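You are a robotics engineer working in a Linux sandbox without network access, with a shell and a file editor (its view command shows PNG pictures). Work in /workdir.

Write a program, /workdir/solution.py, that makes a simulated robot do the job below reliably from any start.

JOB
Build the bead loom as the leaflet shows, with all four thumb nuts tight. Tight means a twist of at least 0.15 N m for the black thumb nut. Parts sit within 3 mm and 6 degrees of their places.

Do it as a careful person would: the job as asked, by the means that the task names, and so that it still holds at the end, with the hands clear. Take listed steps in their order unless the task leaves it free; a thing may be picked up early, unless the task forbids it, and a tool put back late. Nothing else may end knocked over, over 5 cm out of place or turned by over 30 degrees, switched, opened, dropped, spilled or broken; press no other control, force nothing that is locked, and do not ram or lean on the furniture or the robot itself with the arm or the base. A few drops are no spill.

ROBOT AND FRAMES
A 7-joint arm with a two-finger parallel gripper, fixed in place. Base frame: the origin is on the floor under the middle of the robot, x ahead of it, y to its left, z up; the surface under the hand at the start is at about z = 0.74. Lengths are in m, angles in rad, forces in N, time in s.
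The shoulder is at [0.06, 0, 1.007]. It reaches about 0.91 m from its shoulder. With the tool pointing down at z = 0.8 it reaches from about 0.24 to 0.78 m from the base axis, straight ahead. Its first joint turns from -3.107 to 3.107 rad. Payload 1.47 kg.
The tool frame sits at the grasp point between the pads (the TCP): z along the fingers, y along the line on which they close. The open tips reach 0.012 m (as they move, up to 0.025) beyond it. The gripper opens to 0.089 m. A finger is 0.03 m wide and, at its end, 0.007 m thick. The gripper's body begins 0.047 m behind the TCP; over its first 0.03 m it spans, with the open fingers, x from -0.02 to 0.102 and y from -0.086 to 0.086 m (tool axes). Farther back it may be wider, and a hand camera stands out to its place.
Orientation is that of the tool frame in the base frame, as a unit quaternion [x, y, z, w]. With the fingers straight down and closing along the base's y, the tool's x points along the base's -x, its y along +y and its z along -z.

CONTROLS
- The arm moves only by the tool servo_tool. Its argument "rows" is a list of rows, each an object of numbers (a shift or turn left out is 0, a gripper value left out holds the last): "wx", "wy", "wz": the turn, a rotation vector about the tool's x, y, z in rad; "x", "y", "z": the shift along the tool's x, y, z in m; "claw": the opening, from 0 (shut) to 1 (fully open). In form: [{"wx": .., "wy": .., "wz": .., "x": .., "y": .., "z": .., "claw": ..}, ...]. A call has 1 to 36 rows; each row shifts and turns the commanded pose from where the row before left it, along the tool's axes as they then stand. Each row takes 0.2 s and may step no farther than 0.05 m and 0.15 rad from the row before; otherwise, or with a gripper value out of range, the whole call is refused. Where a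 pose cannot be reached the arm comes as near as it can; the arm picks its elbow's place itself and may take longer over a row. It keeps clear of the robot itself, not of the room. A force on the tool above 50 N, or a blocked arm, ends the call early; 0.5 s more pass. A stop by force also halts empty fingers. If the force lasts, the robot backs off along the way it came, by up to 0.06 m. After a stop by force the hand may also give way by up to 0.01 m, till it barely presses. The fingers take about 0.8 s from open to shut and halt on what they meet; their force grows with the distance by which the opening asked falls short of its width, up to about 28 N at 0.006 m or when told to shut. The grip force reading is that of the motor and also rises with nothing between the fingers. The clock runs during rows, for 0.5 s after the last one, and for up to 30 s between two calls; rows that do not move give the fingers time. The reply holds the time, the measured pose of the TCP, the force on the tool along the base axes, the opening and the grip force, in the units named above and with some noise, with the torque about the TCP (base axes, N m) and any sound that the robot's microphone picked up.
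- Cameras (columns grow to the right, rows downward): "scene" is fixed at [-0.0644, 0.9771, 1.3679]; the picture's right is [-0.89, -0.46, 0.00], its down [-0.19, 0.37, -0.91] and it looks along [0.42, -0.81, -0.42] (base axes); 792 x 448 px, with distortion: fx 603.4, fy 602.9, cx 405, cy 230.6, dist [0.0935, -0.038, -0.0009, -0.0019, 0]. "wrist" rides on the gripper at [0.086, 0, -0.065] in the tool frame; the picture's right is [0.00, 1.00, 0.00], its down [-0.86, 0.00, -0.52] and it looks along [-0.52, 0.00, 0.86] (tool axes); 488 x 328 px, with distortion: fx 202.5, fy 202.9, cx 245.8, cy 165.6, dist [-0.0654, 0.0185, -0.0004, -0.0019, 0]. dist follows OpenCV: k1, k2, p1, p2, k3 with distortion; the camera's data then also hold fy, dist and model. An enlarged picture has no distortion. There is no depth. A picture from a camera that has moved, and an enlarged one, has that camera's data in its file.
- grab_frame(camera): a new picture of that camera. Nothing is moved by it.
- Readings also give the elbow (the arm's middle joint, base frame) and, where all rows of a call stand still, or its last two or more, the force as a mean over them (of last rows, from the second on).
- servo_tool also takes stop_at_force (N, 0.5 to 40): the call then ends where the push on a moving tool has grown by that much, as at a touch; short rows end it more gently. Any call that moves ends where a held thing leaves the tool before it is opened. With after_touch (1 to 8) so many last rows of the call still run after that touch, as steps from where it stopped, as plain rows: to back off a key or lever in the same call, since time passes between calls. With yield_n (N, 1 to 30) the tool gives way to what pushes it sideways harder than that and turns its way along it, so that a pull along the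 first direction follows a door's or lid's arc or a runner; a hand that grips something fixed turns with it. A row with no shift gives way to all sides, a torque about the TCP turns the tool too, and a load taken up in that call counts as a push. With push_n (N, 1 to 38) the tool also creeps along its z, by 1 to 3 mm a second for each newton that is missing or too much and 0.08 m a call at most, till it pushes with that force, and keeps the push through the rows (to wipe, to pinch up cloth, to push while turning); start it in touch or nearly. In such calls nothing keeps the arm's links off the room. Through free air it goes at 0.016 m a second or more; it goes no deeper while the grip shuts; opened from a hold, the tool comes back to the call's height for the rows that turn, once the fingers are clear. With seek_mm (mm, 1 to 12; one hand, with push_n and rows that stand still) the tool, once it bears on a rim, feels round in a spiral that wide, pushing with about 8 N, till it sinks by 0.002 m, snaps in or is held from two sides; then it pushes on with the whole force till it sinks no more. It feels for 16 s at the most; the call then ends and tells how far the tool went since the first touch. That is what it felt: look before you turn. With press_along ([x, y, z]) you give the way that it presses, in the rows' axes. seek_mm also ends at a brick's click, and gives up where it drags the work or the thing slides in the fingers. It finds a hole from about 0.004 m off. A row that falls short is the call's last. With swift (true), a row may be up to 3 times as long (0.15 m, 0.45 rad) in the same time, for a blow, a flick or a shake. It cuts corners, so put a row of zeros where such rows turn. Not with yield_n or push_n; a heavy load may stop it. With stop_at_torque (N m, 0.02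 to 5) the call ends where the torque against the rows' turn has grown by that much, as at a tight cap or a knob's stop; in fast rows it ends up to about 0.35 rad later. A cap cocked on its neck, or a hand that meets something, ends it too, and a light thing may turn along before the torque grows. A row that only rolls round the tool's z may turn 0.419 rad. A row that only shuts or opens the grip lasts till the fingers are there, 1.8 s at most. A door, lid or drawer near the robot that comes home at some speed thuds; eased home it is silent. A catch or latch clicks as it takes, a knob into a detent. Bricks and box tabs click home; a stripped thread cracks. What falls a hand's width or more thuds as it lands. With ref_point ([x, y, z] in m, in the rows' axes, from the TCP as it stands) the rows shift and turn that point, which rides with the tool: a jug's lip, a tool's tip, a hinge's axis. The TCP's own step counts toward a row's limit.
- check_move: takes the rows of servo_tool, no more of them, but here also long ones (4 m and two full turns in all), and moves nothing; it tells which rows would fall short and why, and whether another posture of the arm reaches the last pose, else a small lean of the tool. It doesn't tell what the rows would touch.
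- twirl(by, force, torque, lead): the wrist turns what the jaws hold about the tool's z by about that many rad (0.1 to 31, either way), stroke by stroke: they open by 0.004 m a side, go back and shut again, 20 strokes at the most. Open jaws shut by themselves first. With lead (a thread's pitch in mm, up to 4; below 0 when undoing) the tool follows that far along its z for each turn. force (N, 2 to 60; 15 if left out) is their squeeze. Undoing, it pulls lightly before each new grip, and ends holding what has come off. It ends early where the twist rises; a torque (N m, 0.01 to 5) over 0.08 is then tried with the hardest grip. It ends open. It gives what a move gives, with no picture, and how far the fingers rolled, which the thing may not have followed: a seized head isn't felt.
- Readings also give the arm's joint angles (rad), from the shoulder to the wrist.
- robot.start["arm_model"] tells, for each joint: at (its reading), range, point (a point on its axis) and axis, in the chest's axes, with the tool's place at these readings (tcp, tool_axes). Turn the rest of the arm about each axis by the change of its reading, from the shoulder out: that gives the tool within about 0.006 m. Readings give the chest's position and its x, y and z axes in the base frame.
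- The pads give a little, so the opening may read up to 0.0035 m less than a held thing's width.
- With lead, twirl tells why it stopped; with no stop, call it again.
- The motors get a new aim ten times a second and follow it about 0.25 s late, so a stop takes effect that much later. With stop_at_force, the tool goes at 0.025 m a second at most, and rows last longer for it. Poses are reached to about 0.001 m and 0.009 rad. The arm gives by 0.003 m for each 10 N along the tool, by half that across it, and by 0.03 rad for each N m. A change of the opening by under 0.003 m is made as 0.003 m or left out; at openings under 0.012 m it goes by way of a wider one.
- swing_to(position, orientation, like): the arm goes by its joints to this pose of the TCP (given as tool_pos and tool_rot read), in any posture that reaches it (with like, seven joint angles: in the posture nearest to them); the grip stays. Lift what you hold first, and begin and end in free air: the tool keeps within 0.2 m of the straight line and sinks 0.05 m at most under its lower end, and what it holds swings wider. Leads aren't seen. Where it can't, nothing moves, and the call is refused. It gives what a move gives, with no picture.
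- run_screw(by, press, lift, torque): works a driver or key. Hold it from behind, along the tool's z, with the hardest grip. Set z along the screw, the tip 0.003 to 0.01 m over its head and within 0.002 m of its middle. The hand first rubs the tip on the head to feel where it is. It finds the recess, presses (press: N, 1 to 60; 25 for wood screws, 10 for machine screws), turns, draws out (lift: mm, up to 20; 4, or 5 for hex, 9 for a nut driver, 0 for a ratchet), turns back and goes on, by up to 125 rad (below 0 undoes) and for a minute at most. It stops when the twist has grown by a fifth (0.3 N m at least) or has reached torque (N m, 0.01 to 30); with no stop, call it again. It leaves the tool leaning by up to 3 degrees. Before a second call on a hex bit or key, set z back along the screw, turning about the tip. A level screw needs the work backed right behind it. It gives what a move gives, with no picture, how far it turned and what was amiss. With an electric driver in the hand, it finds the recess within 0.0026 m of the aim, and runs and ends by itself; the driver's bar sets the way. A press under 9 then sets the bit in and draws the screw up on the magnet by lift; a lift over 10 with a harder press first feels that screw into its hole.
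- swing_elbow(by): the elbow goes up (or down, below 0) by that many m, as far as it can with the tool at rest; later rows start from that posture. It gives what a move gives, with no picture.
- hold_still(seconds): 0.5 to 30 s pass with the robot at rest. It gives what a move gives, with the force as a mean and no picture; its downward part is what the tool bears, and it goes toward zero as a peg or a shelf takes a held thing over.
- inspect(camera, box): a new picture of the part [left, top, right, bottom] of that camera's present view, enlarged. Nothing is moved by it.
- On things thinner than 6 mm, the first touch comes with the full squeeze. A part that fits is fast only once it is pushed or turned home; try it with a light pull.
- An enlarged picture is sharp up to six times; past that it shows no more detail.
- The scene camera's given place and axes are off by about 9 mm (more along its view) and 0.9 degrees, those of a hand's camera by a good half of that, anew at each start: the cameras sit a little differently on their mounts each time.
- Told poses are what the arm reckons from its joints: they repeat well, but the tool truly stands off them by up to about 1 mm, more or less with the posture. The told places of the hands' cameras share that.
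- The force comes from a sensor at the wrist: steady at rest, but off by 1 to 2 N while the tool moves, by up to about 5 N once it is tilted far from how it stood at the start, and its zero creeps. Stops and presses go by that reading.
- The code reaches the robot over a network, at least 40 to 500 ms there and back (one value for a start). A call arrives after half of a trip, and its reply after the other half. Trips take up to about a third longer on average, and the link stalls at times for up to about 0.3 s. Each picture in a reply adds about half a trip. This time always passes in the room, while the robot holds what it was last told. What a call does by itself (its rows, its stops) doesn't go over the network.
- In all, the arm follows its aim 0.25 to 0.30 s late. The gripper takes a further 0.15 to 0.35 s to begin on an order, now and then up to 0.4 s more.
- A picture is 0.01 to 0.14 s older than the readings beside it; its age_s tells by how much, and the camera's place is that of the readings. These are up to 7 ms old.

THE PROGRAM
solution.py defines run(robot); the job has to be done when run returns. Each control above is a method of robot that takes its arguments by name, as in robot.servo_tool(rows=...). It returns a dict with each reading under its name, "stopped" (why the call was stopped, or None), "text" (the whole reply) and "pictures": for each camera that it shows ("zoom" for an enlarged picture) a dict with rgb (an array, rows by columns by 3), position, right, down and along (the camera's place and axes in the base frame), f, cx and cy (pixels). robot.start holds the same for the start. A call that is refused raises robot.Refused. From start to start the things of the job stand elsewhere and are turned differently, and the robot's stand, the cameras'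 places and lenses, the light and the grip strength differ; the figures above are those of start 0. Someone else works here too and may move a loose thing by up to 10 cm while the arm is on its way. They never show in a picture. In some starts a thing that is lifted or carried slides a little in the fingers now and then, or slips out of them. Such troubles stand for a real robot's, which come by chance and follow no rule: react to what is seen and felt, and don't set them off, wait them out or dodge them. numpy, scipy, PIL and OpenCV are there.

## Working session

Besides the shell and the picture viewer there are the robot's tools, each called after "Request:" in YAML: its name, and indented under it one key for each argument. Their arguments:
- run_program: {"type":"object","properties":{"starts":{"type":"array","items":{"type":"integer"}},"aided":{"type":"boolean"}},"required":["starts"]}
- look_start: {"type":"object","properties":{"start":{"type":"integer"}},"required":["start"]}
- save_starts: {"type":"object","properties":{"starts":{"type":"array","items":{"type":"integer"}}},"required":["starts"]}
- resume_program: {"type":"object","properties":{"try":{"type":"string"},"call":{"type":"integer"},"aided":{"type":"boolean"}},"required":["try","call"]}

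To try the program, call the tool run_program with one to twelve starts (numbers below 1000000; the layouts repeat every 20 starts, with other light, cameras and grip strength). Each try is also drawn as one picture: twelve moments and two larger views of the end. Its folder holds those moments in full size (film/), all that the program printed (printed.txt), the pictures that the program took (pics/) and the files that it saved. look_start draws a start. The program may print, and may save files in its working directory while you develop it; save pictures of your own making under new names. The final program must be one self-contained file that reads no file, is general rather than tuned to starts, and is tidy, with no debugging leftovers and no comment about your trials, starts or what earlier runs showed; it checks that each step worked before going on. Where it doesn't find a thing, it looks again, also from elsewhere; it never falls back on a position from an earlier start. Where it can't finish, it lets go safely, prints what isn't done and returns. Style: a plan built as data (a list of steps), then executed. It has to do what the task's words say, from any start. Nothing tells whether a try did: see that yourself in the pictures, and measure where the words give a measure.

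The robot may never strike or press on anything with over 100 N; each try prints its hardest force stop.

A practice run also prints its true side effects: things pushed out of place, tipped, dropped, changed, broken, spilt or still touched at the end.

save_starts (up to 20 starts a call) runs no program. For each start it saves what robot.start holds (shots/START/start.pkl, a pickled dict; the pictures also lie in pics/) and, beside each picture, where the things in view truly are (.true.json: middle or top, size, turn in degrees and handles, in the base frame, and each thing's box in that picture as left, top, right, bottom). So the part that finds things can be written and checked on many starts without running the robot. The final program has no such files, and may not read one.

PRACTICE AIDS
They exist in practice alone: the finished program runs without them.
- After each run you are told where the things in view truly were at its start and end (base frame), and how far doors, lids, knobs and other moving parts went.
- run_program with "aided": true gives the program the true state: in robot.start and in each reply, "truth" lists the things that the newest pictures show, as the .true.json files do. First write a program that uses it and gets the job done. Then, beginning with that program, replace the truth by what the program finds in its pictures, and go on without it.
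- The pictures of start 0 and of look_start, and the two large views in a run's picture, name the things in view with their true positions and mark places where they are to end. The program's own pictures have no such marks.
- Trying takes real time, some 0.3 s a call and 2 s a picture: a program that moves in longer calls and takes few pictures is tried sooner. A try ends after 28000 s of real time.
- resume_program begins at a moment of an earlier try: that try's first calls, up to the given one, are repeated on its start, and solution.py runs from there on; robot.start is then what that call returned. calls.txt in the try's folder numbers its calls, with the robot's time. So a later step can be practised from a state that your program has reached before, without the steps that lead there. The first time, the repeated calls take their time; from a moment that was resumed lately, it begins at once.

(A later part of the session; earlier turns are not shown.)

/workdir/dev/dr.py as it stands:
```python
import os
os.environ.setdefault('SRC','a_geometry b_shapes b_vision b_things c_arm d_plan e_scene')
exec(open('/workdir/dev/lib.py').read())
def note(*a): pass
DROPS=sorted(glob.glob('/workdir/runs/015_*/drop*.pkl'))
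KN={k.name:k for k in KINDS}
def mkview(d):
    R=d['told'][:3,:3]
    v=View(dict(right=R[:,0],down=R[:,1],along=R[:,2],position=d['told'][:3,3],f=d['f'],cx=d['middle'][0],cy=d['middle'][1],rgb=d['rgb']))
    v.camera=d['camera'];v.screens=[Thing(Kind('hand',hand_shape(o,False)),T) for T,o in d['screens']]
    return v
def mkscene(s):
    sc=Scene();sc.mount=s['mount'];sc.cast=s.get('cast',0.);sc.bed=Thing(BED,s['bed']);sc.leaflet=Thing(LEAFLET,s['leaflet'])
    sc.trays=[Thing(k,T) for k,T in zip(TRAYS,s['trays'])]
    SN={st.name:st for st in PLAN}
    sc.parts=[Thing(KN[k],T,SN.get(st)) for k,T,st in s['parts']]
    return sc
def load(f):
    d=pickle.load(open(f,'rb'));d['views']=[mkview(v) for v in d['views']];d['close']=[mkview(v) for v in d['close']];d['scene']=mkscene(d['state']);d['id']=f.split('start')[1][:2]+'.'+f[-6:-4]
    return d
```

```bash
cd /workdir && export OMP_NUM_THREADS=1 OPENBLAS_NUM_THREADS=1; F=$(for d in runs/019_start*; do grep -lE "DROP" $d/log.txt >/dev/null && python - $d <<'E'
import sys,glob,pickle,numpy as np
for f in sorted(glob.glob(sys.argv[1]+'/s*.pkl')):
    d=pickle.load(open(f,'rb'));k=d['step'].split()[0]
    if k in('comb','pin') and any(n==k and not st and abs(T[2,2])<.95 for n,T,st in d['state']['parts']): print(f)
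E
done | awk 'NR%2==1'); echo $F | wc -w; echo $F > /tmp/F.txt; time python dev/p4.py $F | sort > /tmp/new.txt; mv src src_new; cp -r dev/src_v6 src; time python dev/p4.py $F | sort > /tmp/old.txt; rm -r src; mv src_new src; diff <(sed 's/ [0-9]*s$//' /tmp/old.txt) <(sed 's/ [0-9]*s$//' /tmp/new.txt) | cut -c1-220
```

```text
35
4c4
< 103/s01103 pin 2 drag [-19.   6.] [ 0.  -0.   0.2] | pin r1 w55 3.0/0.3/0.5 0>0 | pin r1 w8 3.0/7.5/6.6 50>40
---
> 103/s01103 pin 2 pin r1 w8 3.6/2.6/0.6 0>0 | pin r1 w8 3.0/7.5/6.6 50>40
6c6
< 105/s00529 comb 2 push [-59. -12.] [ 0.   0.3 -1.8] | push [-20.  -4.] [ 0.  -0.  -1.4] | push [-20.  -4.] [ 0.   0.3 -1.8] | push [-20.  -4.] [ 0.   0.3 -1.8] | push [-20.  -4.] [ 0.   0.3 -1.8] | push [-20.  -4.] [0.
---
> 105/s00529 comb 2 push [-59. -12.] [ 0.  -0.   1.4] | push [-20.  -4.] [ 0.3 -0.  -1.4] | push [-20.  -4.] [ 0.3 -0.  -2.2] | push [-20.  -4.] [ 0.3 -0.  -1.4] | push [-20.  -4.] [ 0.3 -0.  -1.4] | push [-20.  -4.] [ 0
9,10c9,10
< 105/s00943 pin 1 pin r1 w8 1.7/3.3/2.0 0>0 | pin r1 w8 3.5/5.8/6.2 40>50
< 105/s01055 pin 1 pin r1 w8 2.4/4.0/1.6 10>10 | pin r1 w8 3.5/5.8/6.2 40>50
---
> 105/s00943 pin 1 pin r1 w8 2.9/1.0/0.6 0>0 | pin r1 w8 3.5/5.8/6.2 40>50
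> 105/s01055 pin 1 pin r1 w8 3.3/3.0/0.6 0>0 | pin r1 w8 3.5/5.8/6.2 40>50
12,13c12,13
< 106/s00700 comb 2 push [-16. -37.] [ 0.  -0.  -2.5] | com r2 w58 2.0/2.6/2.4 11>10 | com r2 w58 2.2/2.5/14.5 10>80 | com r1 w8 0.4/3.8/5.8 40>50 | com r0 w8 0.5/0.1/0.1 0>0
< 106/s00805 comb 2 push [-14.  14.] [ 0.  -0.  -2.7] | drag [ 17. -10.] [ 0.  -0.   2.2] | drag [36. 48.] [ 0.  -0.  -2.2] | com r2 w58 1.5/1.6/1.4 0>0 | com r2 w58 2.2/2.5/14.5 10>80 | com r1 w8 0.4/3.8/5.8 40>50 | com
---
> 106/s00700 comb 2 push [-16. -37.] [-0.  -0.2 -0.1] | com r2 w58 2.0/2.6/2.4 11>10 | com r2 w58 2.2/2.5/14.5 10>80 | com r1 w8 0.4/3.8/5.8 40>50 | com r0 w8 0.5/0.1/0.1 0>0
> 106/s00805 comb 2 push [-14.  14.] [ 0.  -0.2  1.3] | push [ 17. -10.] [0.  0.3 2.3] | drag [36. 48.] [ 0.  -0.  -2.2] | com r2 w58 1.5/1.6/1.4 0>0 | com r2 w58 2.2/2.5/14.5 10>80 | com r1 w8 0.4/3.8/5.8 40>50 | com r0
23c23
< 110/s00591 comb 1 com r2 w58 2.2/2.1/16.5 10>80 | com r1 w8 0.4/3.9/5.7 40>50 | com r0 w8 0.5/0.0/0.0 0>0
---
> 110/s00591 comb 1 com r2 w58 2.2/2.1/14.8 10>80 | com r1 w8 0.5/5.0/10.7 20>70 | com r0 w8 0.5/0.1/0.0 0>0
28c28
< 113/s00524 comb 1 com r2 w58 2.0/0.7/13.8 14>80 | com r1 w8 0.4/3.8/5.8 40>50 | com r0 w8 0.5/0.1/0.0 0>0
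---
> 113/s00524 comb 1 com r2 w58 2.0/0.7/13.8 14>80 | com r1 w8 0.5/4.6/10.7 20>70 | com r0 w8 0.5/0.1/0.0 0>0
32,33c32,33
< 113/s01126 pin 1 pin r0 w8 0.5/1.3/1.2 20>20
< 113/s01229 pin 2 push [-6. 19.] [ 0.  -0.   2.6] | pin r1 w8 3.3/5.8/0.7 0>0 | pin r1 w8 3.5/4.9/8.0 40>50
---
> 113/s01126 pin 1 pin r1 w8 3.0/2.3/1.4 10>10 | pin r1 w8 3.5/6.3/5.8 40>50
> 113/s01229 pin 2 pin r1 w8 2.2/3.0/3.2 20>20 | pin r1 w8 3.5/4.9/8.0 40>50
real	1m31.676s
user	2m59.879s
sys	0m0.197s

real	3m33.160s
user	6m49.169s
sys	0m0.288s
```

```bash
cd /workdir && ls && ls src dev && wc -l src/* && cat build.sh
```

```text
build.sh
dev
pics
runs
shots
solution.py
src
start0
dev:
base.py
coarse.py
d1.py
d10.py
d11.py
d12.py
d13.py
d2.py
d3.py
d4.py
d5.py
d6.py
d7.py
d8.py
d9.py
dr.py
dropfound.pkl
dropref.pkl
e1.py
e2.py
e3.py
ed.py
fake.py
he6.pkl
he6b.pkl
hooks.py
hs.py
k1.py
k2.py
lg.py
lib.py
lint.py
m1.py
m2.py
m3.pkl
m3.py
m4.py
m5.py
m6.py
m7.py
m8.py
mem.py
mj.py
mm.py
mont.py
p1.py
p1b.py
p2.py
p3.py
p4.py
p5.py
p6.py
ref.pkl
s1.py
s2.py
s3.py
src_v1
src_v2
src_v3
src_v4
src_v5
src_v6
sum.py
sv.py
t1.py
t2.py
top.py
v1.py
v2.py
v3.py
v4.py
v5.py
v6.py
vis0.py
x_drops.py
x_gap.py
x_slips.py
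x_slips2.py
x_smoke.py
x_subset.py

src:
a_geometry.py
b_shapes.py
b_things.py
b_vision.py
c_arm.py
d_plan.py
e_scene.py
f_work.py
g_job.py
    66 src/a_geometry.py
   151 src/b_shapes.py
   196 src/b_things.py
   259 src/b_vision.py
   153 src/c_arm.py
   303 src/d_plan.py
   377 src/e_scene.py
   204 src/f_work.py
   356 src/g_job.py
  2065 total
#!/bin/bash
# build.sh [dev|final] [extra files]
cd /workdir
SRC="src/a_geometry.py src/b_shapes.py src/b_vision.py src/b_things.py src/c_arm.py src/d_plan.py src/e_scene.py src/f_work.py src/g_job.py"
if [ "$1" = final ]; then cat $SRC | grep -v '#dev$' > solution.py; else shift; cat $SRC dev/hooks.py "$@" > solution.py; fi
python -c "compile(open('/workdir/solution.py').read(),'s','exec')" && wc -l solution.py
```

```bash
cd /workdir && cat src/a_geometry.py src/b_things.py src/c_arm.py
```

```text
"""Builds the bead loom: posts, rollers, thumb nuts, combs, pins and reels, as the leaflet orders them."""
import contextlib
import itertools
from dataclasses import dataclass, field
from functools import cache, cached_property

import cv2
import numpy as np
from scipy.spatial.transform import Rotation

MM = 1e-3
X, Y, Z = np.eye(3)


# ---------------------------------------------------------------- poses (4 x 4 matrices)

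def pose(at=(0, 0, 0), turn=(0, 0, 0)):
    """A pose from a position and a rotation vector or matrix."""
    T = np.eye(4)
    T[:3, :3] = turn if np.ndim(turn) == 2 else cv2.Rodrigues(np.asarray(turn, float))[0]
    T[:3, 3] = at
    return T


def flat(x, y, z, yaw=0.0):
    return pose((x, y, z), (0, 0, yaw))


def inv(T):
    return pose(-T[:3, :3].T @ T[:3, 3], T[:3, :3].T)


def apply(T, points):
    return np.asarray(points) @ T[:3, :3].T + T[:3, 3]


def shifted(T, by):
    return pose(T[:3, 3] + by, T[:3, :3])


def rotvec(T):
    return Rotation.from_matrix(T[:3, :3]).as_rotvec()


def wrap(angle):
    return (angle + np.pi) % (2 * np.pi) - np.pi


def unit(v):
    return v / (np.linalg.norm(v, axis=-1, keepdims=True) + 1e-12)


def norm(v):
    return float(np.linalg.norm(v))


def turn_between(a, b):
    """The shortest rotation vector that takes direction a to direction b."""
    axis = np.cross(a, b)
    return unit(axis) * np.arctan2(norm(axis), np.dot(a, b))


def grid(radius, step):
    """Level offsets on a square grid, the nearest first."""
    steps = np.arange(-round(radius / step), round(radius / step) + 1) * step
    return np.array(sorted(((x, y, 0) for x in steps for y in steps), key=lambda offset: np.hypot(*offset[:2])))


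# ---------------------------------------------------------------- the things and the plan

TABLE = 0.74
FELT = 5 * MM
BED_TOP = 18 * MM
QUARTER = np.pi / 2
ENDS = (-1, 1)
CORNERS = [(end, side) for end in ENDS for side in ENDS]
SPINS = [flat(0, 0, 0, angle) for angle in np.arange(24) * np.pi / 12]


@dataclass(eq=False)
class Kind:
    """A sort of thing.

    hues: see View.hue. rests: how it can rest, from the handiest way to the worst, each as a turn and the yaw after
    which it looks the same. unsteady: the numbers of the rests in which it is never set down. turns: the poses in
    which it is the same thing. pinches: frames (y along the jaws' travel) with the width there, in mm. bites: how far
    the fingertips may go past such a frame, in mm. berth: its place in a tray, if it has one. twins: the poses in
    which it is easily mistaken for itself. rights: the angles from which it falls back onto its foot when let go.
    """
    name: str
    shape: Shape
    hues: list = ()
    rests: list = field(default_factory=lambda: [(0 * X, np.pi)])
    unsteady: tuple = ()
    turns: list = field(default_factory=lambda: [np.eye(4)])
    pinches: list = ()
    bites: tuple = ()
    berth: np.ndarray = None
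    twins: list = ()
    rights: tuple = (0.0,)
    hue_spread: float = 0.13

    @property
    def steady_rests(self):
        return [number for number in range(len(self.rests)) if number not in self.unsteady]

    def resting(self, turn):
        """Its pose when it rests on the origin, turned like this."""
        T = pose(turn=turn) @ pose(-self.shape.middle)
        return shifted(T, -apply(T, self.shape.skin)[:, 2].min() * Z)

    def rest_of(self, T):
        """The number of the rest that is nearest to this pose."""
        return int(np.argmax([max((T @ turn)[2, :3] @ pose(turn=rest)[2, :3] for turn in self.turns)
                              for rest, _ in self.rests]))

    def levelled(self, T):
        """The pose, resting on the origin, into which it would settle from T on a flat floor."""
        up = pose(turn=self.rests[self.rest_of(T)][0])[2, :3]
        turn = max(((T @ turn)[:3, :3] for turn in self.turns), key=lambda turn: turn[2] @ up)
        return self.resting(pose(turn=turn_between(turn @ up, Z))[:3, :3] @ turn)

    def landings(self, rest, spot):
        """The poses in which it may be let go on the spot so that it comes to this rest."""
        tilts = self.rights if rest == 0 else (0.0,)
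        return [pose(spot) @ spin @ self.resting(self.rests[rest][0] + tilt * X)
                for tilt in tilts for spin in SPINS[::2]]

    def stances(self, step, rest=0):
        """Its poses in one rest on the origin, turned in steps that move its ends by about one and a half steps."""
        turn, period = self.rests[rest]
        return [flat(0, 0, 0, yaw) @ self.resting(turn)
                for yaw in np.linspace(0, period, int(period * self.shape.radius / (1.7 * step)) + 1, endpoint=False)]


def at_mm(x, y, z, yaw=0.0):
    return flat(x * MM, y * MM, z * MM, yaw)


def from_above(height, yaw=0.0, y=0):
    return at_mm(0, y, height, yaw) @ pose(turn=np.pi * X)


def end_to_end(length):
    """A pinch on both ends of a thing's z axis."""
    return pose(length / 2 * MM * Z, QUARTER * X), length


def with_flip(turns, height):
    return turns + [from_above(height) @ T for T in turns]


BED = Kind("bed", Shape(
    blocks=[(-170, 170, -70, 70, 0, 18)], rods=[(148 * end, 40 * side, 10, 66.5, 3) for end, side in CORNERS],
    holes=[(35 * end, 50, 18, 4.1) for end in ENDS],
    slots=[(95 * end - 4.25, 95 * end + 4.25, -45.25, 45.25, 18) for end in ENDS]
    + [(141 * end - 17.4, 141 * end + 17.4, 40 * side - 9.4, 40 * side + 9.4, 18) for end, side in CORNERS],
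    spacing=4), [(0.38, -0.38)], hue_spread=0.2)
TRAY = Shape(blocks=[(-132.5, 132.5, -97.5, 97.5, 0, 5), (75, 105, -85, 85, 0, 17),
                     (6.5, 10.5, 20, 60, 0, 9), (29.5, 33.5, 20, 60, 0, 9)]
             + [(135 * end - 2.5, 135 * end + 2.5, -102.5, 102.5, 0, 16) for end in ENDS]
             + [(-137.5, 137.5, 100 * side - 2.5, 100 * side + 2.5, 0, 16) for side in ENDS],
             holes=[(90, -60, 17, 4.3)], slots=[(-132.4, 132.4, -97.4, 97.4, 5), (85.7, 94.3, -20.3, 70.3, 17)],
             spacing=5)
TRAYS = [Kind("green tray", TRAY, [(-0.45, -0.45)], hue_spread=0.22),
         Kind("blue tray", TRAY, [(-0.15, 0.32)], hue_spread=0.22)]
LEAFLET = Kind("leaflet", Shape(blocks=[(0, 1, -210, 210, 0, 297)], spacing=10), [(0.08, -0.1)], hue_spread=0.18)

POST = Kind("post", Shape(blocks=[(-2.4, 17, -9, 9, 0, 45), (-17, -11.6, -9, 9, 0, 45), (-17, 17, -9, 9, 0, 28.6)],
                          holes=[(7, 0, z, 3.75) for z in (0, 45)], spacing=2), [(0.3, -0.26)],
            rests=[(QUARTER * turn, 2 * np.pi) for turn in (0 * X, Y, -Y, X, -X, 2 * X)],
            pinches=[(from_above(z, yaw), width) for z in (33, 12) for yaw, width in ((0, 18), (QUARTER, 34))]
            + [end_to_end(45)],
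            bites=(12, 6, 0, -5), twins=with_flip(SPINS[::12], 45)[1:])
ROLLER = Kind("roller", Shape(rods=[(0, 0, -29.4, 29.4, 10.45), (0, 0, -51.5, 51.5, 3.95)], spacing=2), [(0.24, -0.38)],
              rests=[(QUARTER * Y, np.pi)], turns=with_flip(SPINS[:1], 0),
              pinches=[(pose(turn=QUARTER * Y), 20.9)], bites=(5, 2, 0))
NUT = Kind("thumb nut", Shape(rods=[(0, 0, 0, 15, 12), (0, 0, 0, 3, 16), (0, 0, 0, 16, 11)],
                              holes=[(0, 0, z, 3.7) for z in (0, 16)], spacing=2), [(0.05, -0.06)],
           rests=[(0 * X, 0), (1.89 * Y, 2 * np.pi), (np.pi * X, 0)], turns=SPINS,
           pinches=[(from_above(10), 24), (from_above(2), 32), end_to_end(16)], bites=(5, 2, -1, -2, -2.7),
           twins=[from_above(16)], rights=(0.0, 0.3, 0.6))
COMB = Kind("comb", Shape(blocks=[(-3.9, 3.9, -44.9, 44.9, 0, 52.3)], coils=[(-2.5, 2.5, -43, 43, 52, 58)]),
            [(0.8, -0.17), (0.6, -0.12), (0.42, -0.08)], turns=SPINS[::12],
            rests=[(0 * X, np.pi), (QUARTER * X, 2 * np.pi), (QUARTER * Y, 2 * np.pi), (np.pi * X, np.pi)],
            unsteady=(3,),
            pinches=[(from_above(46, QUARTER, y), 7.8) for y in (0, -20, 20, -35, 35)]
            + [(at_mm(0, y, 29) @ pose(turn=QUARTER * X), 58) for y in (0, -30, 30)],
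            bites=(12, 8, 5, 2), berth=at_mm(90, 25, 7), twins=[from_above(52.3)])
PIN = Kind("pin", Shape(rods=[(0, 0, 1, 54, 4), (0, 0, 0, 55, 3)], spacing=2),
           [(0.26, -0.74), (0.4, -0.9), (0.55, -1.02)],
           rests=[(0 * X, 0), (QUARTER * Y, np.pi)], unsteady=(0,), turns=with_flip(SPINS, 55),
           pinches=[(from_above(44), 8), end_to_end(55)], bites=(14, 8, 2.5, 0, -3), berth=at_mm(90, -60, 6.8))
REEL = Kind("reel", Shape(rods=[(0, 0, 0, 30, 13), (0, 0, 0, 3, 15), (0, 0, 27, 30, 15)],
                          holes=[(0, 0, z, 4.65) for z in (0, 30)], spacing=2),
            [(0.22, -0.36), (0.09, -0.11), (1.05, -0.03), (0.8, -0.1)],
            rests=[(0 * X, 0), (QUARTER * Y, np.pi)], turns=with_flip(SPINS, 30),
            pinches=[(from_above(15), 30), (from_above(26), 30), end_to_end(30)], bites=(10, 5, 0), rights=(0.0, 0.3))


@dataclass(eq=False)
class Step:
    """One part to fit.

    seat: its pose on the bed. rims: the heights above the seat at which it meets a guide, and thread: the height
    from which it is screwed down, in mm. push: in N. red: a reel's colour. way_in: poses relative to the seat by
    which it enters, if it doesn't go straight down.
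    """
    name: str
    kind: Kind
    seat: np.ndarray
    rims: tuple
    push: float = 8.0
    thread: float = 0.0
    red: bool = False
    way_in: list = ()


@dataclass(eq=False)
class Thing:
    """Something in the room; a part that has been fitted knows its step."""
    kind: Kind
    pose: np.ndarray
    step: Step = None
    redness: float = 0.0

    @property
    def shape(self):
        return self.kind.shape

    @property
    def middle(self):
        return apply(self.pose, self.shape.middle)

    @property
    def skin(self):
        return apply(self.pose, self.shape.skin)


def corner_first(aside, short, height, tilt=0.075):
    """A comb's pose over its slot, with its low corner so far aside, short of the slot's end and above its floor."""
    return at_mm(aside, 45 - short, height) @ pose(turn=-tilt * X) @ at_mm(0, -45, 0)


INTO_SLOT = [corner_first(0, 4, 16), *(corner_first(1.1 * np.sin(1.5 * i), 4, 12 - 0.45 * i) for i in range(14)),
             *(corner_first(0, short, 6) for short in (4, 2.5, 1, -0.5, -2, -3.5, -3.5)),
             *(corner_first(0, -3.5, 6 - 0.4 * i, 0.075 - 0.015 * i) for i in range(1, 6))]
KINDS = [POST, ROLLER, NUT, COMB, PIN, REEL]
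NUT_WIDTH, NUT_TORQUE = 24 * MM, 0.25
PLAN = [
    *(Step(f"post {i}", POST, at_mm(141 * end, 40 * side, 12, np.pi * (end < 0)), (55, 6))
      for i, (end, side) in enumerate(CORNERS, 1)),
    *(Step(f"roller {i}", ROLLER, at_mm(134 * end, 0, 44.6, QUARTER) @ pose(turn=QUARTER * Y), (23, 16), push=5)
      for i, end in enumerate(ENDS, 1)),
    *(Step(f"thumb nut {i}", NUT, at_mm(148 * end, 40 * side, 57), (10,), push=6, thread=5.5)
      for i, (end, side) in enumerate(CORNERS, 1)),
    *(Step(f"comb {i}", COMB, at_mm(95 * end, 0, 8), (10, 6), push=10, way_in=INTO_SLOT)
      for i, end in enumerate(ENDS, 1)),
    *(Step(f"pin {i}", PIN, at_mm(35 * end, 50, 6), (12,), push=10) for i, end in enumerate(ENDS, 1)),
    Step("red reel", REEL, at_mm(-35, 50, 18), (45,), push=5, red=True),
    Step("white reel", REEL, at_mm(35, 50, 18), (45,), push=5),
]


# ---------------------------------------------------------------- the arm

FULL_OPENING = 0.089
LEAST_ELBOW_BEND, LEAST_WRIST_BEND = 0.5, 0.3
MOST_FOREARM_TWIST = 1.6
CAMERA_OUTWARD = np.diag([1.0, -1.0, -1.0])


class Arm:
    """Moves the tool to poses in the base frame and keeps the latest readings."""

    def __init__(self, robot):
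        self.robot = robot
        self.model = {key: np.array(value) for key, value in robot.start["arm_model"].items()}
        self.chest = pose(robot.start["chest position"], np.array(robot.start["chest axes"]).T)
        self.shoulder = apply(self.chest, self.model["point"][0])
        self.read(robot.start)
        self.aim = self.pose

    def read(self, reply):
        self.reply = reply  #dev
        self.pose = pose(reply["tool_pos"], Rotation.from_quat(reply["tool_rot"]).as_matrix())
        self.opening = reply["opening"]
        self.joints = np.array(reply["joint angles"])
        return reply["stopped"]

    def forward(self, joints):
        """The tool's pose at these joint angles, and its Jacobian."""
        T, points, axes = self.chest, [], []
        for point, axis, angle in zip(self.model["point"], self.model["axis"], joints - self.model["at"]):
            points.append(apply(T, point))
            axes.append(T[:3, :3] @ axis)
            step = pose(turn=axis * angle)
            T = T @ shifted(step, point - step[:3, :3] @ point)
        T = T @ pose(self.model["tcp"], self.model["tool_axes"].T)
        return T, np.hstack([np.cross(axes, T[:3, 3] - points), axes]).T

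    def posture(self, T, twist=0.0):
        """Joint angles that reach T with the elbow up and the upper arm twisted like this, or None."""
        bearing, _, _, _, _, roll = self.polar(T)
        joints = np.array([bearing, 0.3, twist, 1.7, 0.0, 1.1, roll])
        free = [0, 1, 3, 4, 5, 6]
        for _ in range(14):
            now, jacobian = self.forward(joints)
            error = np.r_[T[:3, 3] - now[:3, 3], rotvec(T @ inv(now))]
            if norm(error) < 1e-3:
                low, high = self.model["range"].T
                within = np.all((joints > low + 0.05) & (joints < high - 0.05)) and abs(joints[4]) < MOST_FOREARM_TWIST
                return joints if within and joints[3] > LEAST_ELBOW_BEND and joints[5] > LEAST_WRIST_BEND else None
            J = jacobian[:, free]
            step = np.linalg.solve(J.T @ J + 1e-5 * np.eye(6), J.T @ error)
            joints[free] += step * min(1, 0.6 / norm(step))
        return None

    def bearing(self, points):
        return np.arctan2(points[..., 1] - self.shoulder[1], points[..., 0] - self.shoulder[0])

    def roll(self, T):
        """How far the camera is turned from pointing away from the robot, for one pose or many."""
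        return wrap(self.bearing(T[..., :3, 3]) - np.arctan2(T[..., 1, 0] + T[..., 0, 1], T[..., 0, 0] - T[..., 1, 1]))

    def polar(self, T, roll_near=0.0):
        """T as bearing, reach and height about the shoulder, lean of the tool (two numbers) and roll."""
        bearing = self.bearing(T[:3, 3])
        lean = turn_between(-Z, (flat(0, 0, 0, -bearing) @ T)[:3, 2])
        return np.array([bearing, norm((T[:3, 3] - self.shoulder)[:2]), T[2, 3], *lean[:2],
                         roll_near + wrap(self.roll(T) - roll_near)])

    def from_polar(self, values):
        bearing, reach, height, lean_x, lean_y, roll = values
        return (flat(*self.shoulder[:2], 0, bearing) @ pose((reach, 0, height), (lean_x, lean_y, 0))
                @ flat(0, 0, 0, -roll) @ pose(turn=CAMERA_OUTWARD))

    def arc(self, a, b):
        """Poses between two polar ones, round the shoulder, which never wind up the wrist."""
        length = np.hypot(norm((b - a)[1:3]), abs(b[0] - a[0]) * max(a[1], b[1]))
        count = int(max(length / 0.045, norm(b[3:5] - a[3:5]) / 0.13, abs(b[5] - a[5]) / 0.13)) + 1
        return [self.from_polar(a + (b - a) * (i + 1) / count) for i in range(count)]

    def follow(self, path, step=0.048, opening=None, trust=0.25, **options):
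        """Goes through the poses of path in straight rows; returns why it stopped early, or None.

        trust: how much of the error that is left at the end the next move makes up for.
        """
        poses = [self.aim]
        for T in path:
            start = poses[-1]
            shift, turn = T[:3, 3] - start[:3, 3], rotvec(inv(start) @ T)
            count = int(max(norm(shift) / step, norm(turn) / 0.148)) + 1
            poses += [shifted(start @ pose(turn=turn * i / count), shift * i / count) for i in range(1, count + 1)]
        poses.append(poses[-1])
        for first in range(0, len(poses) - 1, 36):
            part = poses[first:first + 37]
            rows = [self.row(inv(a) @ b, opening) for a, b in zip(part, part[1:])]
            stopped = self.read(self.robot.servo_tool(rows=rows, **options))
            error = inv(part[-1]) @ self.pose
            if stopped or norm(error[:3, 3]) > 6 * MM:
                self.aim = self.pose
                return stopped or "the arm fell short"
        self.aim = poses[-1] @ pose(trust * error[:3, 3], trust * rotvec(error))
        return None

    @staticmethod
    def row(step, opening):
        row = dict(zip(("x", "y", "z", "wx", "wy", "wz"), map(float, (*step[:3, 3], *rotvec(step)))))
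        if opening is not None:
            row["claw"] = float(np.clip(opening / FULL_OPENING, 0, 1))
        return row

    def grip(self, opening):
        self.read(self.robot.servo_tool(rows=[{"claw": float(np.clip(opening / FULL_OPENING, 0, 1))}]))

    def drag(self, shift):
        """Bears down lightly on what is under the fingertips and draws it along."""
        count = round(norm(shift) / (2.5 * MM))
        rows = [{"z": 0.0}] * 5 + [self.row(pose(self.pose[:3, :3].T @ shift / count), None)] * count
        self.read(self.robot.servo_tool(rows=rows, push_n=5, press_along=(-self.pose[2, :3]).tolist()))
        self.aim = self.pose

    def seek(self):
        """Bears down and feels round in a small spiral until the held part sinks into its guide."""
        down = (-self.pose[2, :3]).tolist()
        stopped = self.read(self.robot.servo_tool(rows=[{"z": 0.0}] * 4, push_n=8, seek_mm=3, press_along=down))
        self.aim = self.pose
        return stopped

    def screw(self, torque):
        """Turns the held nut down its thread; returns why that ended, or None."""
        stopped = self.read(self.robot.twirl(by=31, force=15, torque=torque, lead=1.0))
        self.aim = self.pose
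        return stopped

    def swing(self, T, joints):
        """Goes to T by the joints, in the posture nearest to these, if the arm can."""
        with contextlib.suppress(self.robot.Refused):
            self.read(self.robot.swing_to(position=T[:3, 3].tolist(), like=joints.tolist(),
                                          orientation=Rotation.from_matrix(T[:3, :3]).as_quat().tolist()))
            self.aim = T if norm(self.pose[:3, 3] - T[:3, 3]) < 2 * MM else self.pose

    def square_up(self):
        """Brings the elbow, which drifts aside in long moves, back over the arm in small steps."""
        twist = self.joints[2]
        for rest in np.linspace(twist, 0, int(abs(twist) / 0.45 + 0.4) + 1)[1:]:
            joints = self.posture(self.aim, rest)
            if joints is not None and abs(joints - self.joints).max() < 1.0:
                self.swing(self.aim, joints)

    def tangled(self):
        """Whether the arm has strayed far from the posture that all moves are planned for."""
        joints = self.posture(self.pose)
        return joints is None or abs(joints - self.joints).max() > 1.2
```

```bash
cd /workdir && cat src/f_work.py; 
```

```text
# ---------------------------------------------------------------- moving and looking

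BED_VIEWS = [(-0.06, -1.9, 0.25), (0.04, -1.3, 0.65), (0.0, 0.0, -0.25), (-0.04, 1.3, 0.65), (0.06, 1.9, 0.25)]
HOME_HEIGHT = 1.04
SEARCH_VIEWS = [(-1.3, 0.5), (0.0, 0.1), (1.3, 0.5)]
CLOSE_VIEWS = [(1.4, 0.6), (0.0, 0.4), (-1.4, 0.6)]


class Mishap(Exception):
    """Something went wrong that another try may mend; near is the place to look at."""

    def __init__(self, what, near=None):
        super().__init__(what)
        self.near = near


class Unfinished(Exception):
    """The job cannot be finished."""


class Worker:
    """Moves the hand about above the table, keeps track of what it holds, and looks at things."""

    def __init__(self, robot):
        self.robot, self.arm, self.scene = robot, Arm(robot), Scene()
        self.planner = Planner(self.arm)
        self.lens = View(robot.start["pictures"]["wrist"])
        self.lens.camera = inv(self.arm.pose) @ self.lens.told
        self.load = self.hold = self.width = None

    def obstacles(self):
        return self.scene.things(self.load)

    def bulk(self, opening=0.0):
        """Points on the hand and on its load, in the tool's frame."""
        hand = hand_shape(round(max(self.arm.opening, opening), 3)).corners
        return np.vstack([hand, apply(self.hold, self.load.shape.skin)]) if self.load else hand

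    def check_load(self, stopped=None):
        if self.load is None:
            return
        if abs(self.arm.opening - self.width + MM) > 3.5 * MM or "left the tool" in (stopped or ""):
            part, self.load = self.load, None
            self.scene.forget(part)
            part.pose = self.arm.pose @ self.hold
            raise Mishap(f"the {part.kind.name} is not in the fingers", part.middle)
        self.load.pose = self.arm.pose @ self.hold

    def go(self, path, **options):
        """Follows a path through free air."""
        stopped = self.arm.follow(path, **options)
        if stopped: note("  STOP", stopped, self.arm.pose[:3, 3], self.arm.joints, self.arm.opening, self.arm.reply["contact_force"])  #dev
        self.check_load(stopped)
        if stopped:
            raise Mishap(stopped, self.arm.pose[:3, 3])

    def rise(self):
        """Goes straight up until the hand and its load clear everything."""
        T = lifted(self.arm.aim, self.bulk(), safe_height(self.obstacles()))
        if T[2, 3] > self.arm.aim[2, 3] + 3 * MM:
            self.go([shifted(self.arm.aim, 3 * MM * Z), T], step=0.015)

    def travel(self, T, opening=None):
        """Goes to T, or to the place above it that clears everything, over all that stands on the table."""
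        self.rise()
        things, bulk = self.obstacles(), self.bulk(opening or 0.0)
        hand = hand_shape(round(max(self.arm.opening, opening or 0.0), 3))
        end = lifted(T, bulk, safe_height(things))
        if not self.planner.reachable(end, 0):
            raise Mishap("the place is out of reach")
        path = self.planner.route(end, hand, bulk, things)
        self.go(path, step=0.024 if self.load else 0.048, opening=opening)
        if self.load is None:
            self.arm.square_up()

    def go_home(self):
        """Swings the empty hand, from high up, to a place over the middle of the table."""
        arm = self.arm
        arm.follow([shifted(arm.aim, max(0.0, HOME_HEIGHT - arm.aim[2, 3]) * Z)], step=0.024)
        home = arm.from_polar([arm.bearing(self.scene.frame()[:3, 3]), 0.38, HOME_HEIGHT, 0, 0, 0])
        arm.swing(home, arm.posture(home))

    def lower(self, T, slow_at=(), force=4.0):
        """Goes down to T, in short rows near the given heights above it; tells whether it touched something."""
        heights = [self.arm.aim[2, 3] - T[2, 3]]
        while heights[-1] > 0:
            near = any(-3.5 * MM < heights[-1] - height < 7 * MM for height in slow_at)
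            heights.append(max(0.0, heights[-1] - (1.5 if near else 5) * MM))
        stopped = self.arm.follow([shifted(T, height * Z) for height in heights], stop_at_force=force)
        self.check_load(stopped)
        return stopped is not None

    def snap(self, points=None, zoom=1.55):
        """A picture by the hand's camera: enlarged round these points, or of the part above the fingers."""
        size = self.lens.size
        middle = size * (0.5, 0.0)
        if points is not None:
            pixels = self.lens.project(apply(inv(self.arm.pose), points))
            middle = (pixels.min(0) + pixels.max(0)) / 2
            zoom = np.clip(min(size / (np.ptp(pixels, axis=0) + 40)), 1, zoom)
        corner = np.clip(middle - size / zoom / 2, 0, size - size / zoom)
        reply = self.robot.inspect(camera="wrist", box=[*map(float, corner), *map(float, corner + size / zoom)])
        fingers = Thing(Kind("hand", hand_shape(round(self.arm.opening, 3), whole=False)), self.arm.pose)
        return View(reply["pictures"]["zoom"], self.scene.mount, self.scene.cast, [fingers])

    def overview(self):
        height, width = self.robot.start["pictures"]["scene"]["rgb"].shape[:2]
        return View(self.robot.inspect(camera="scene", box=[0, 0, width, height])["pictures"]["zoom"])

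    def look_at(self, target, roll, slant, radius=None):
        """A list with a wide view of the target, or a close one of this radius; empty if the arm cannot get there."""
        T = self.planner.viewpoint(target, self.obstacles(), roll, slant, 0.22 if radius else 0.29, [self.bulk()])
        if T is None:
            note("no viewpoint", target, roll, slant)  #dev
            return []
        self.travel(T, None if self.load else FULL_OPENING)
        return [self.snap(target + radius * np.vstack([np.eye(3), -np.eye(3)]), 2.6) if radius else self.snap()]

    def look_round(self, target, angles=SEARCH_VIEWS, radius=None):
        return [view for roll, slant in angles for view in self.look_at(target, roll, slant, radius)]

    def bed_stops(self):
        """Targets, rolls and slants for views of the bed from all round."""
        left = self.scene.frame()[:3, 1]
        return [(apply(self.scene.bed.pose, BED_TOP / 2 * Z) + shift * left, *angles) for shift, *angles in BED_VIEWS]

    def find_bed(self):
        if not self.scene.relocate(self.scene.bed, self.look_round(self.scene.bed.middle)):
            raise Mishap("the bed cannot be made out")

    def tour(self, roll=0.0, slant=0.15):
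        """Views of both trays, of the table between them and of the bed from all round."""
        away, left, _, middle = self.scene.frame()[:3].T
        first, second = sorted((tray.middle for tray in self.scene.trays), key=lambda point: -point @ left)
        half = [(first + 0.05 * away, roll, slant), (first - 0.06 * away, roll, slant),
                (middle - 0.09 * away + 0.09 * left, roll, slant)]
        rest = [(middle - 0.09 * away - 0.09 * left, roll, slant), (second - 0.06 * away, roll, slant),
                (second + 0.05 * away, roll, slant)]
        return [view for stop in half + self.bed_stops() + rest for view in self.look_at(*stop)]

    def survey(self):
        """Finds the fixtures, calibrates the hand's camera on the bed, and finds the parts."""
        scene = self.scene
        for roll in (0.0, 0.6, -0.6):
            if not scene.sketch(self.overview()):
                continue
            with contextlib.suppress(Mishap):
                self.go_home()
                views = self.tour(roll)
                if scene.calibrate(views):
                    scene.find_laid_out(views)
                    show("survey", views, scene.things(), scene.things())  #dev
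                    return self.tell_reels_apart()
        raise Unfinished("the bed, the trays and the leaflet cannot be made out")

    def tell_reels_apart(self):
        """Looks at each reel from the side, where its thread shows."""
        for reel in self.scene.loose(REEL):
            views = self.look_at(reel.middle, 1.0, 0.7, 2 * reel.shape.radius)
            note("  red", reel.redness, redness(reel, views, self.scene.things(reel)))  #dev
            reel.redness = max(reel.redness, redness(reel, views, self.scene.things(reel)))

    def sweeps(self, near):
        """Sets of wide views with the area that they cover: round a place, if one is given, then everywhere."""
        area = self.scene.area(0.008, beyond=0.1)
        if near is not None:
            yield self.look_round(self.scene.on_floor(near)), area[np.linalg.norm((area - near)[:, :2], axis=1) < 0.22]
        for angles in SEARCH_VIEWS:
            yield self.tour(*angles), area

    def check_suspects(self, kind, views, area, checked):
        """Looks closely at the places where the views seem to show a missing part, save those already checked."""
        scene = self.scene
        for score, suspect in scene.suspects(kind, views, area)[:6]:
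            known = scene.parts + [part for _, part in checked]
            new = all(part.kind is not kind or norm(part.middle - suspect.middle) > 0.015 for part in known)
            if new and score > LIKELY / 2 and kind in scene.lacking():
                close = self.look_round(suspect.middle, CLOSE_VIEWS, 1.2 * kind.shape.radius)
                close += nearest_views(views, suspect.middle, 3 - len(close))
                scene.track_round(close, suspect.middle)
                checked.append(scene.identify(suspect, close))
                note("  suspect", kind.name, score, suspect.middle / MM, checked[-1][0])  #dev
                show("close", close, [checked[-1][1]], scene.things())  #dev
                scene.adopt(checked[-1:], LIKELY)

    def search(self, wanted, near=None):
        """Looks round a place where something went wrong, and on till all parts of the wanted kind are known."""
        scene, checked = self.scene, []
        for views, area in self.sweeps(near) if near is not None or wanted in scene.lacking() else ():
            scene.relocate_all(views)
            scene.drop_missing(views, area)
            for kind in scene.lacking():
                self.check_suspects(kind, views, area, checked)
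            show("search", views, scene.things(), scene.things())  #dev
            if wanted not in scene.lacking():
                return
        if not scene.loose(wanted):
            scene.adopt([(score, part) for score, part in checked if part.kind is wanted], LIKELY / 2)

    def find_anew(self, part):
        self.scene.forget(part)
        self.search(part.kind, part.middle)
```

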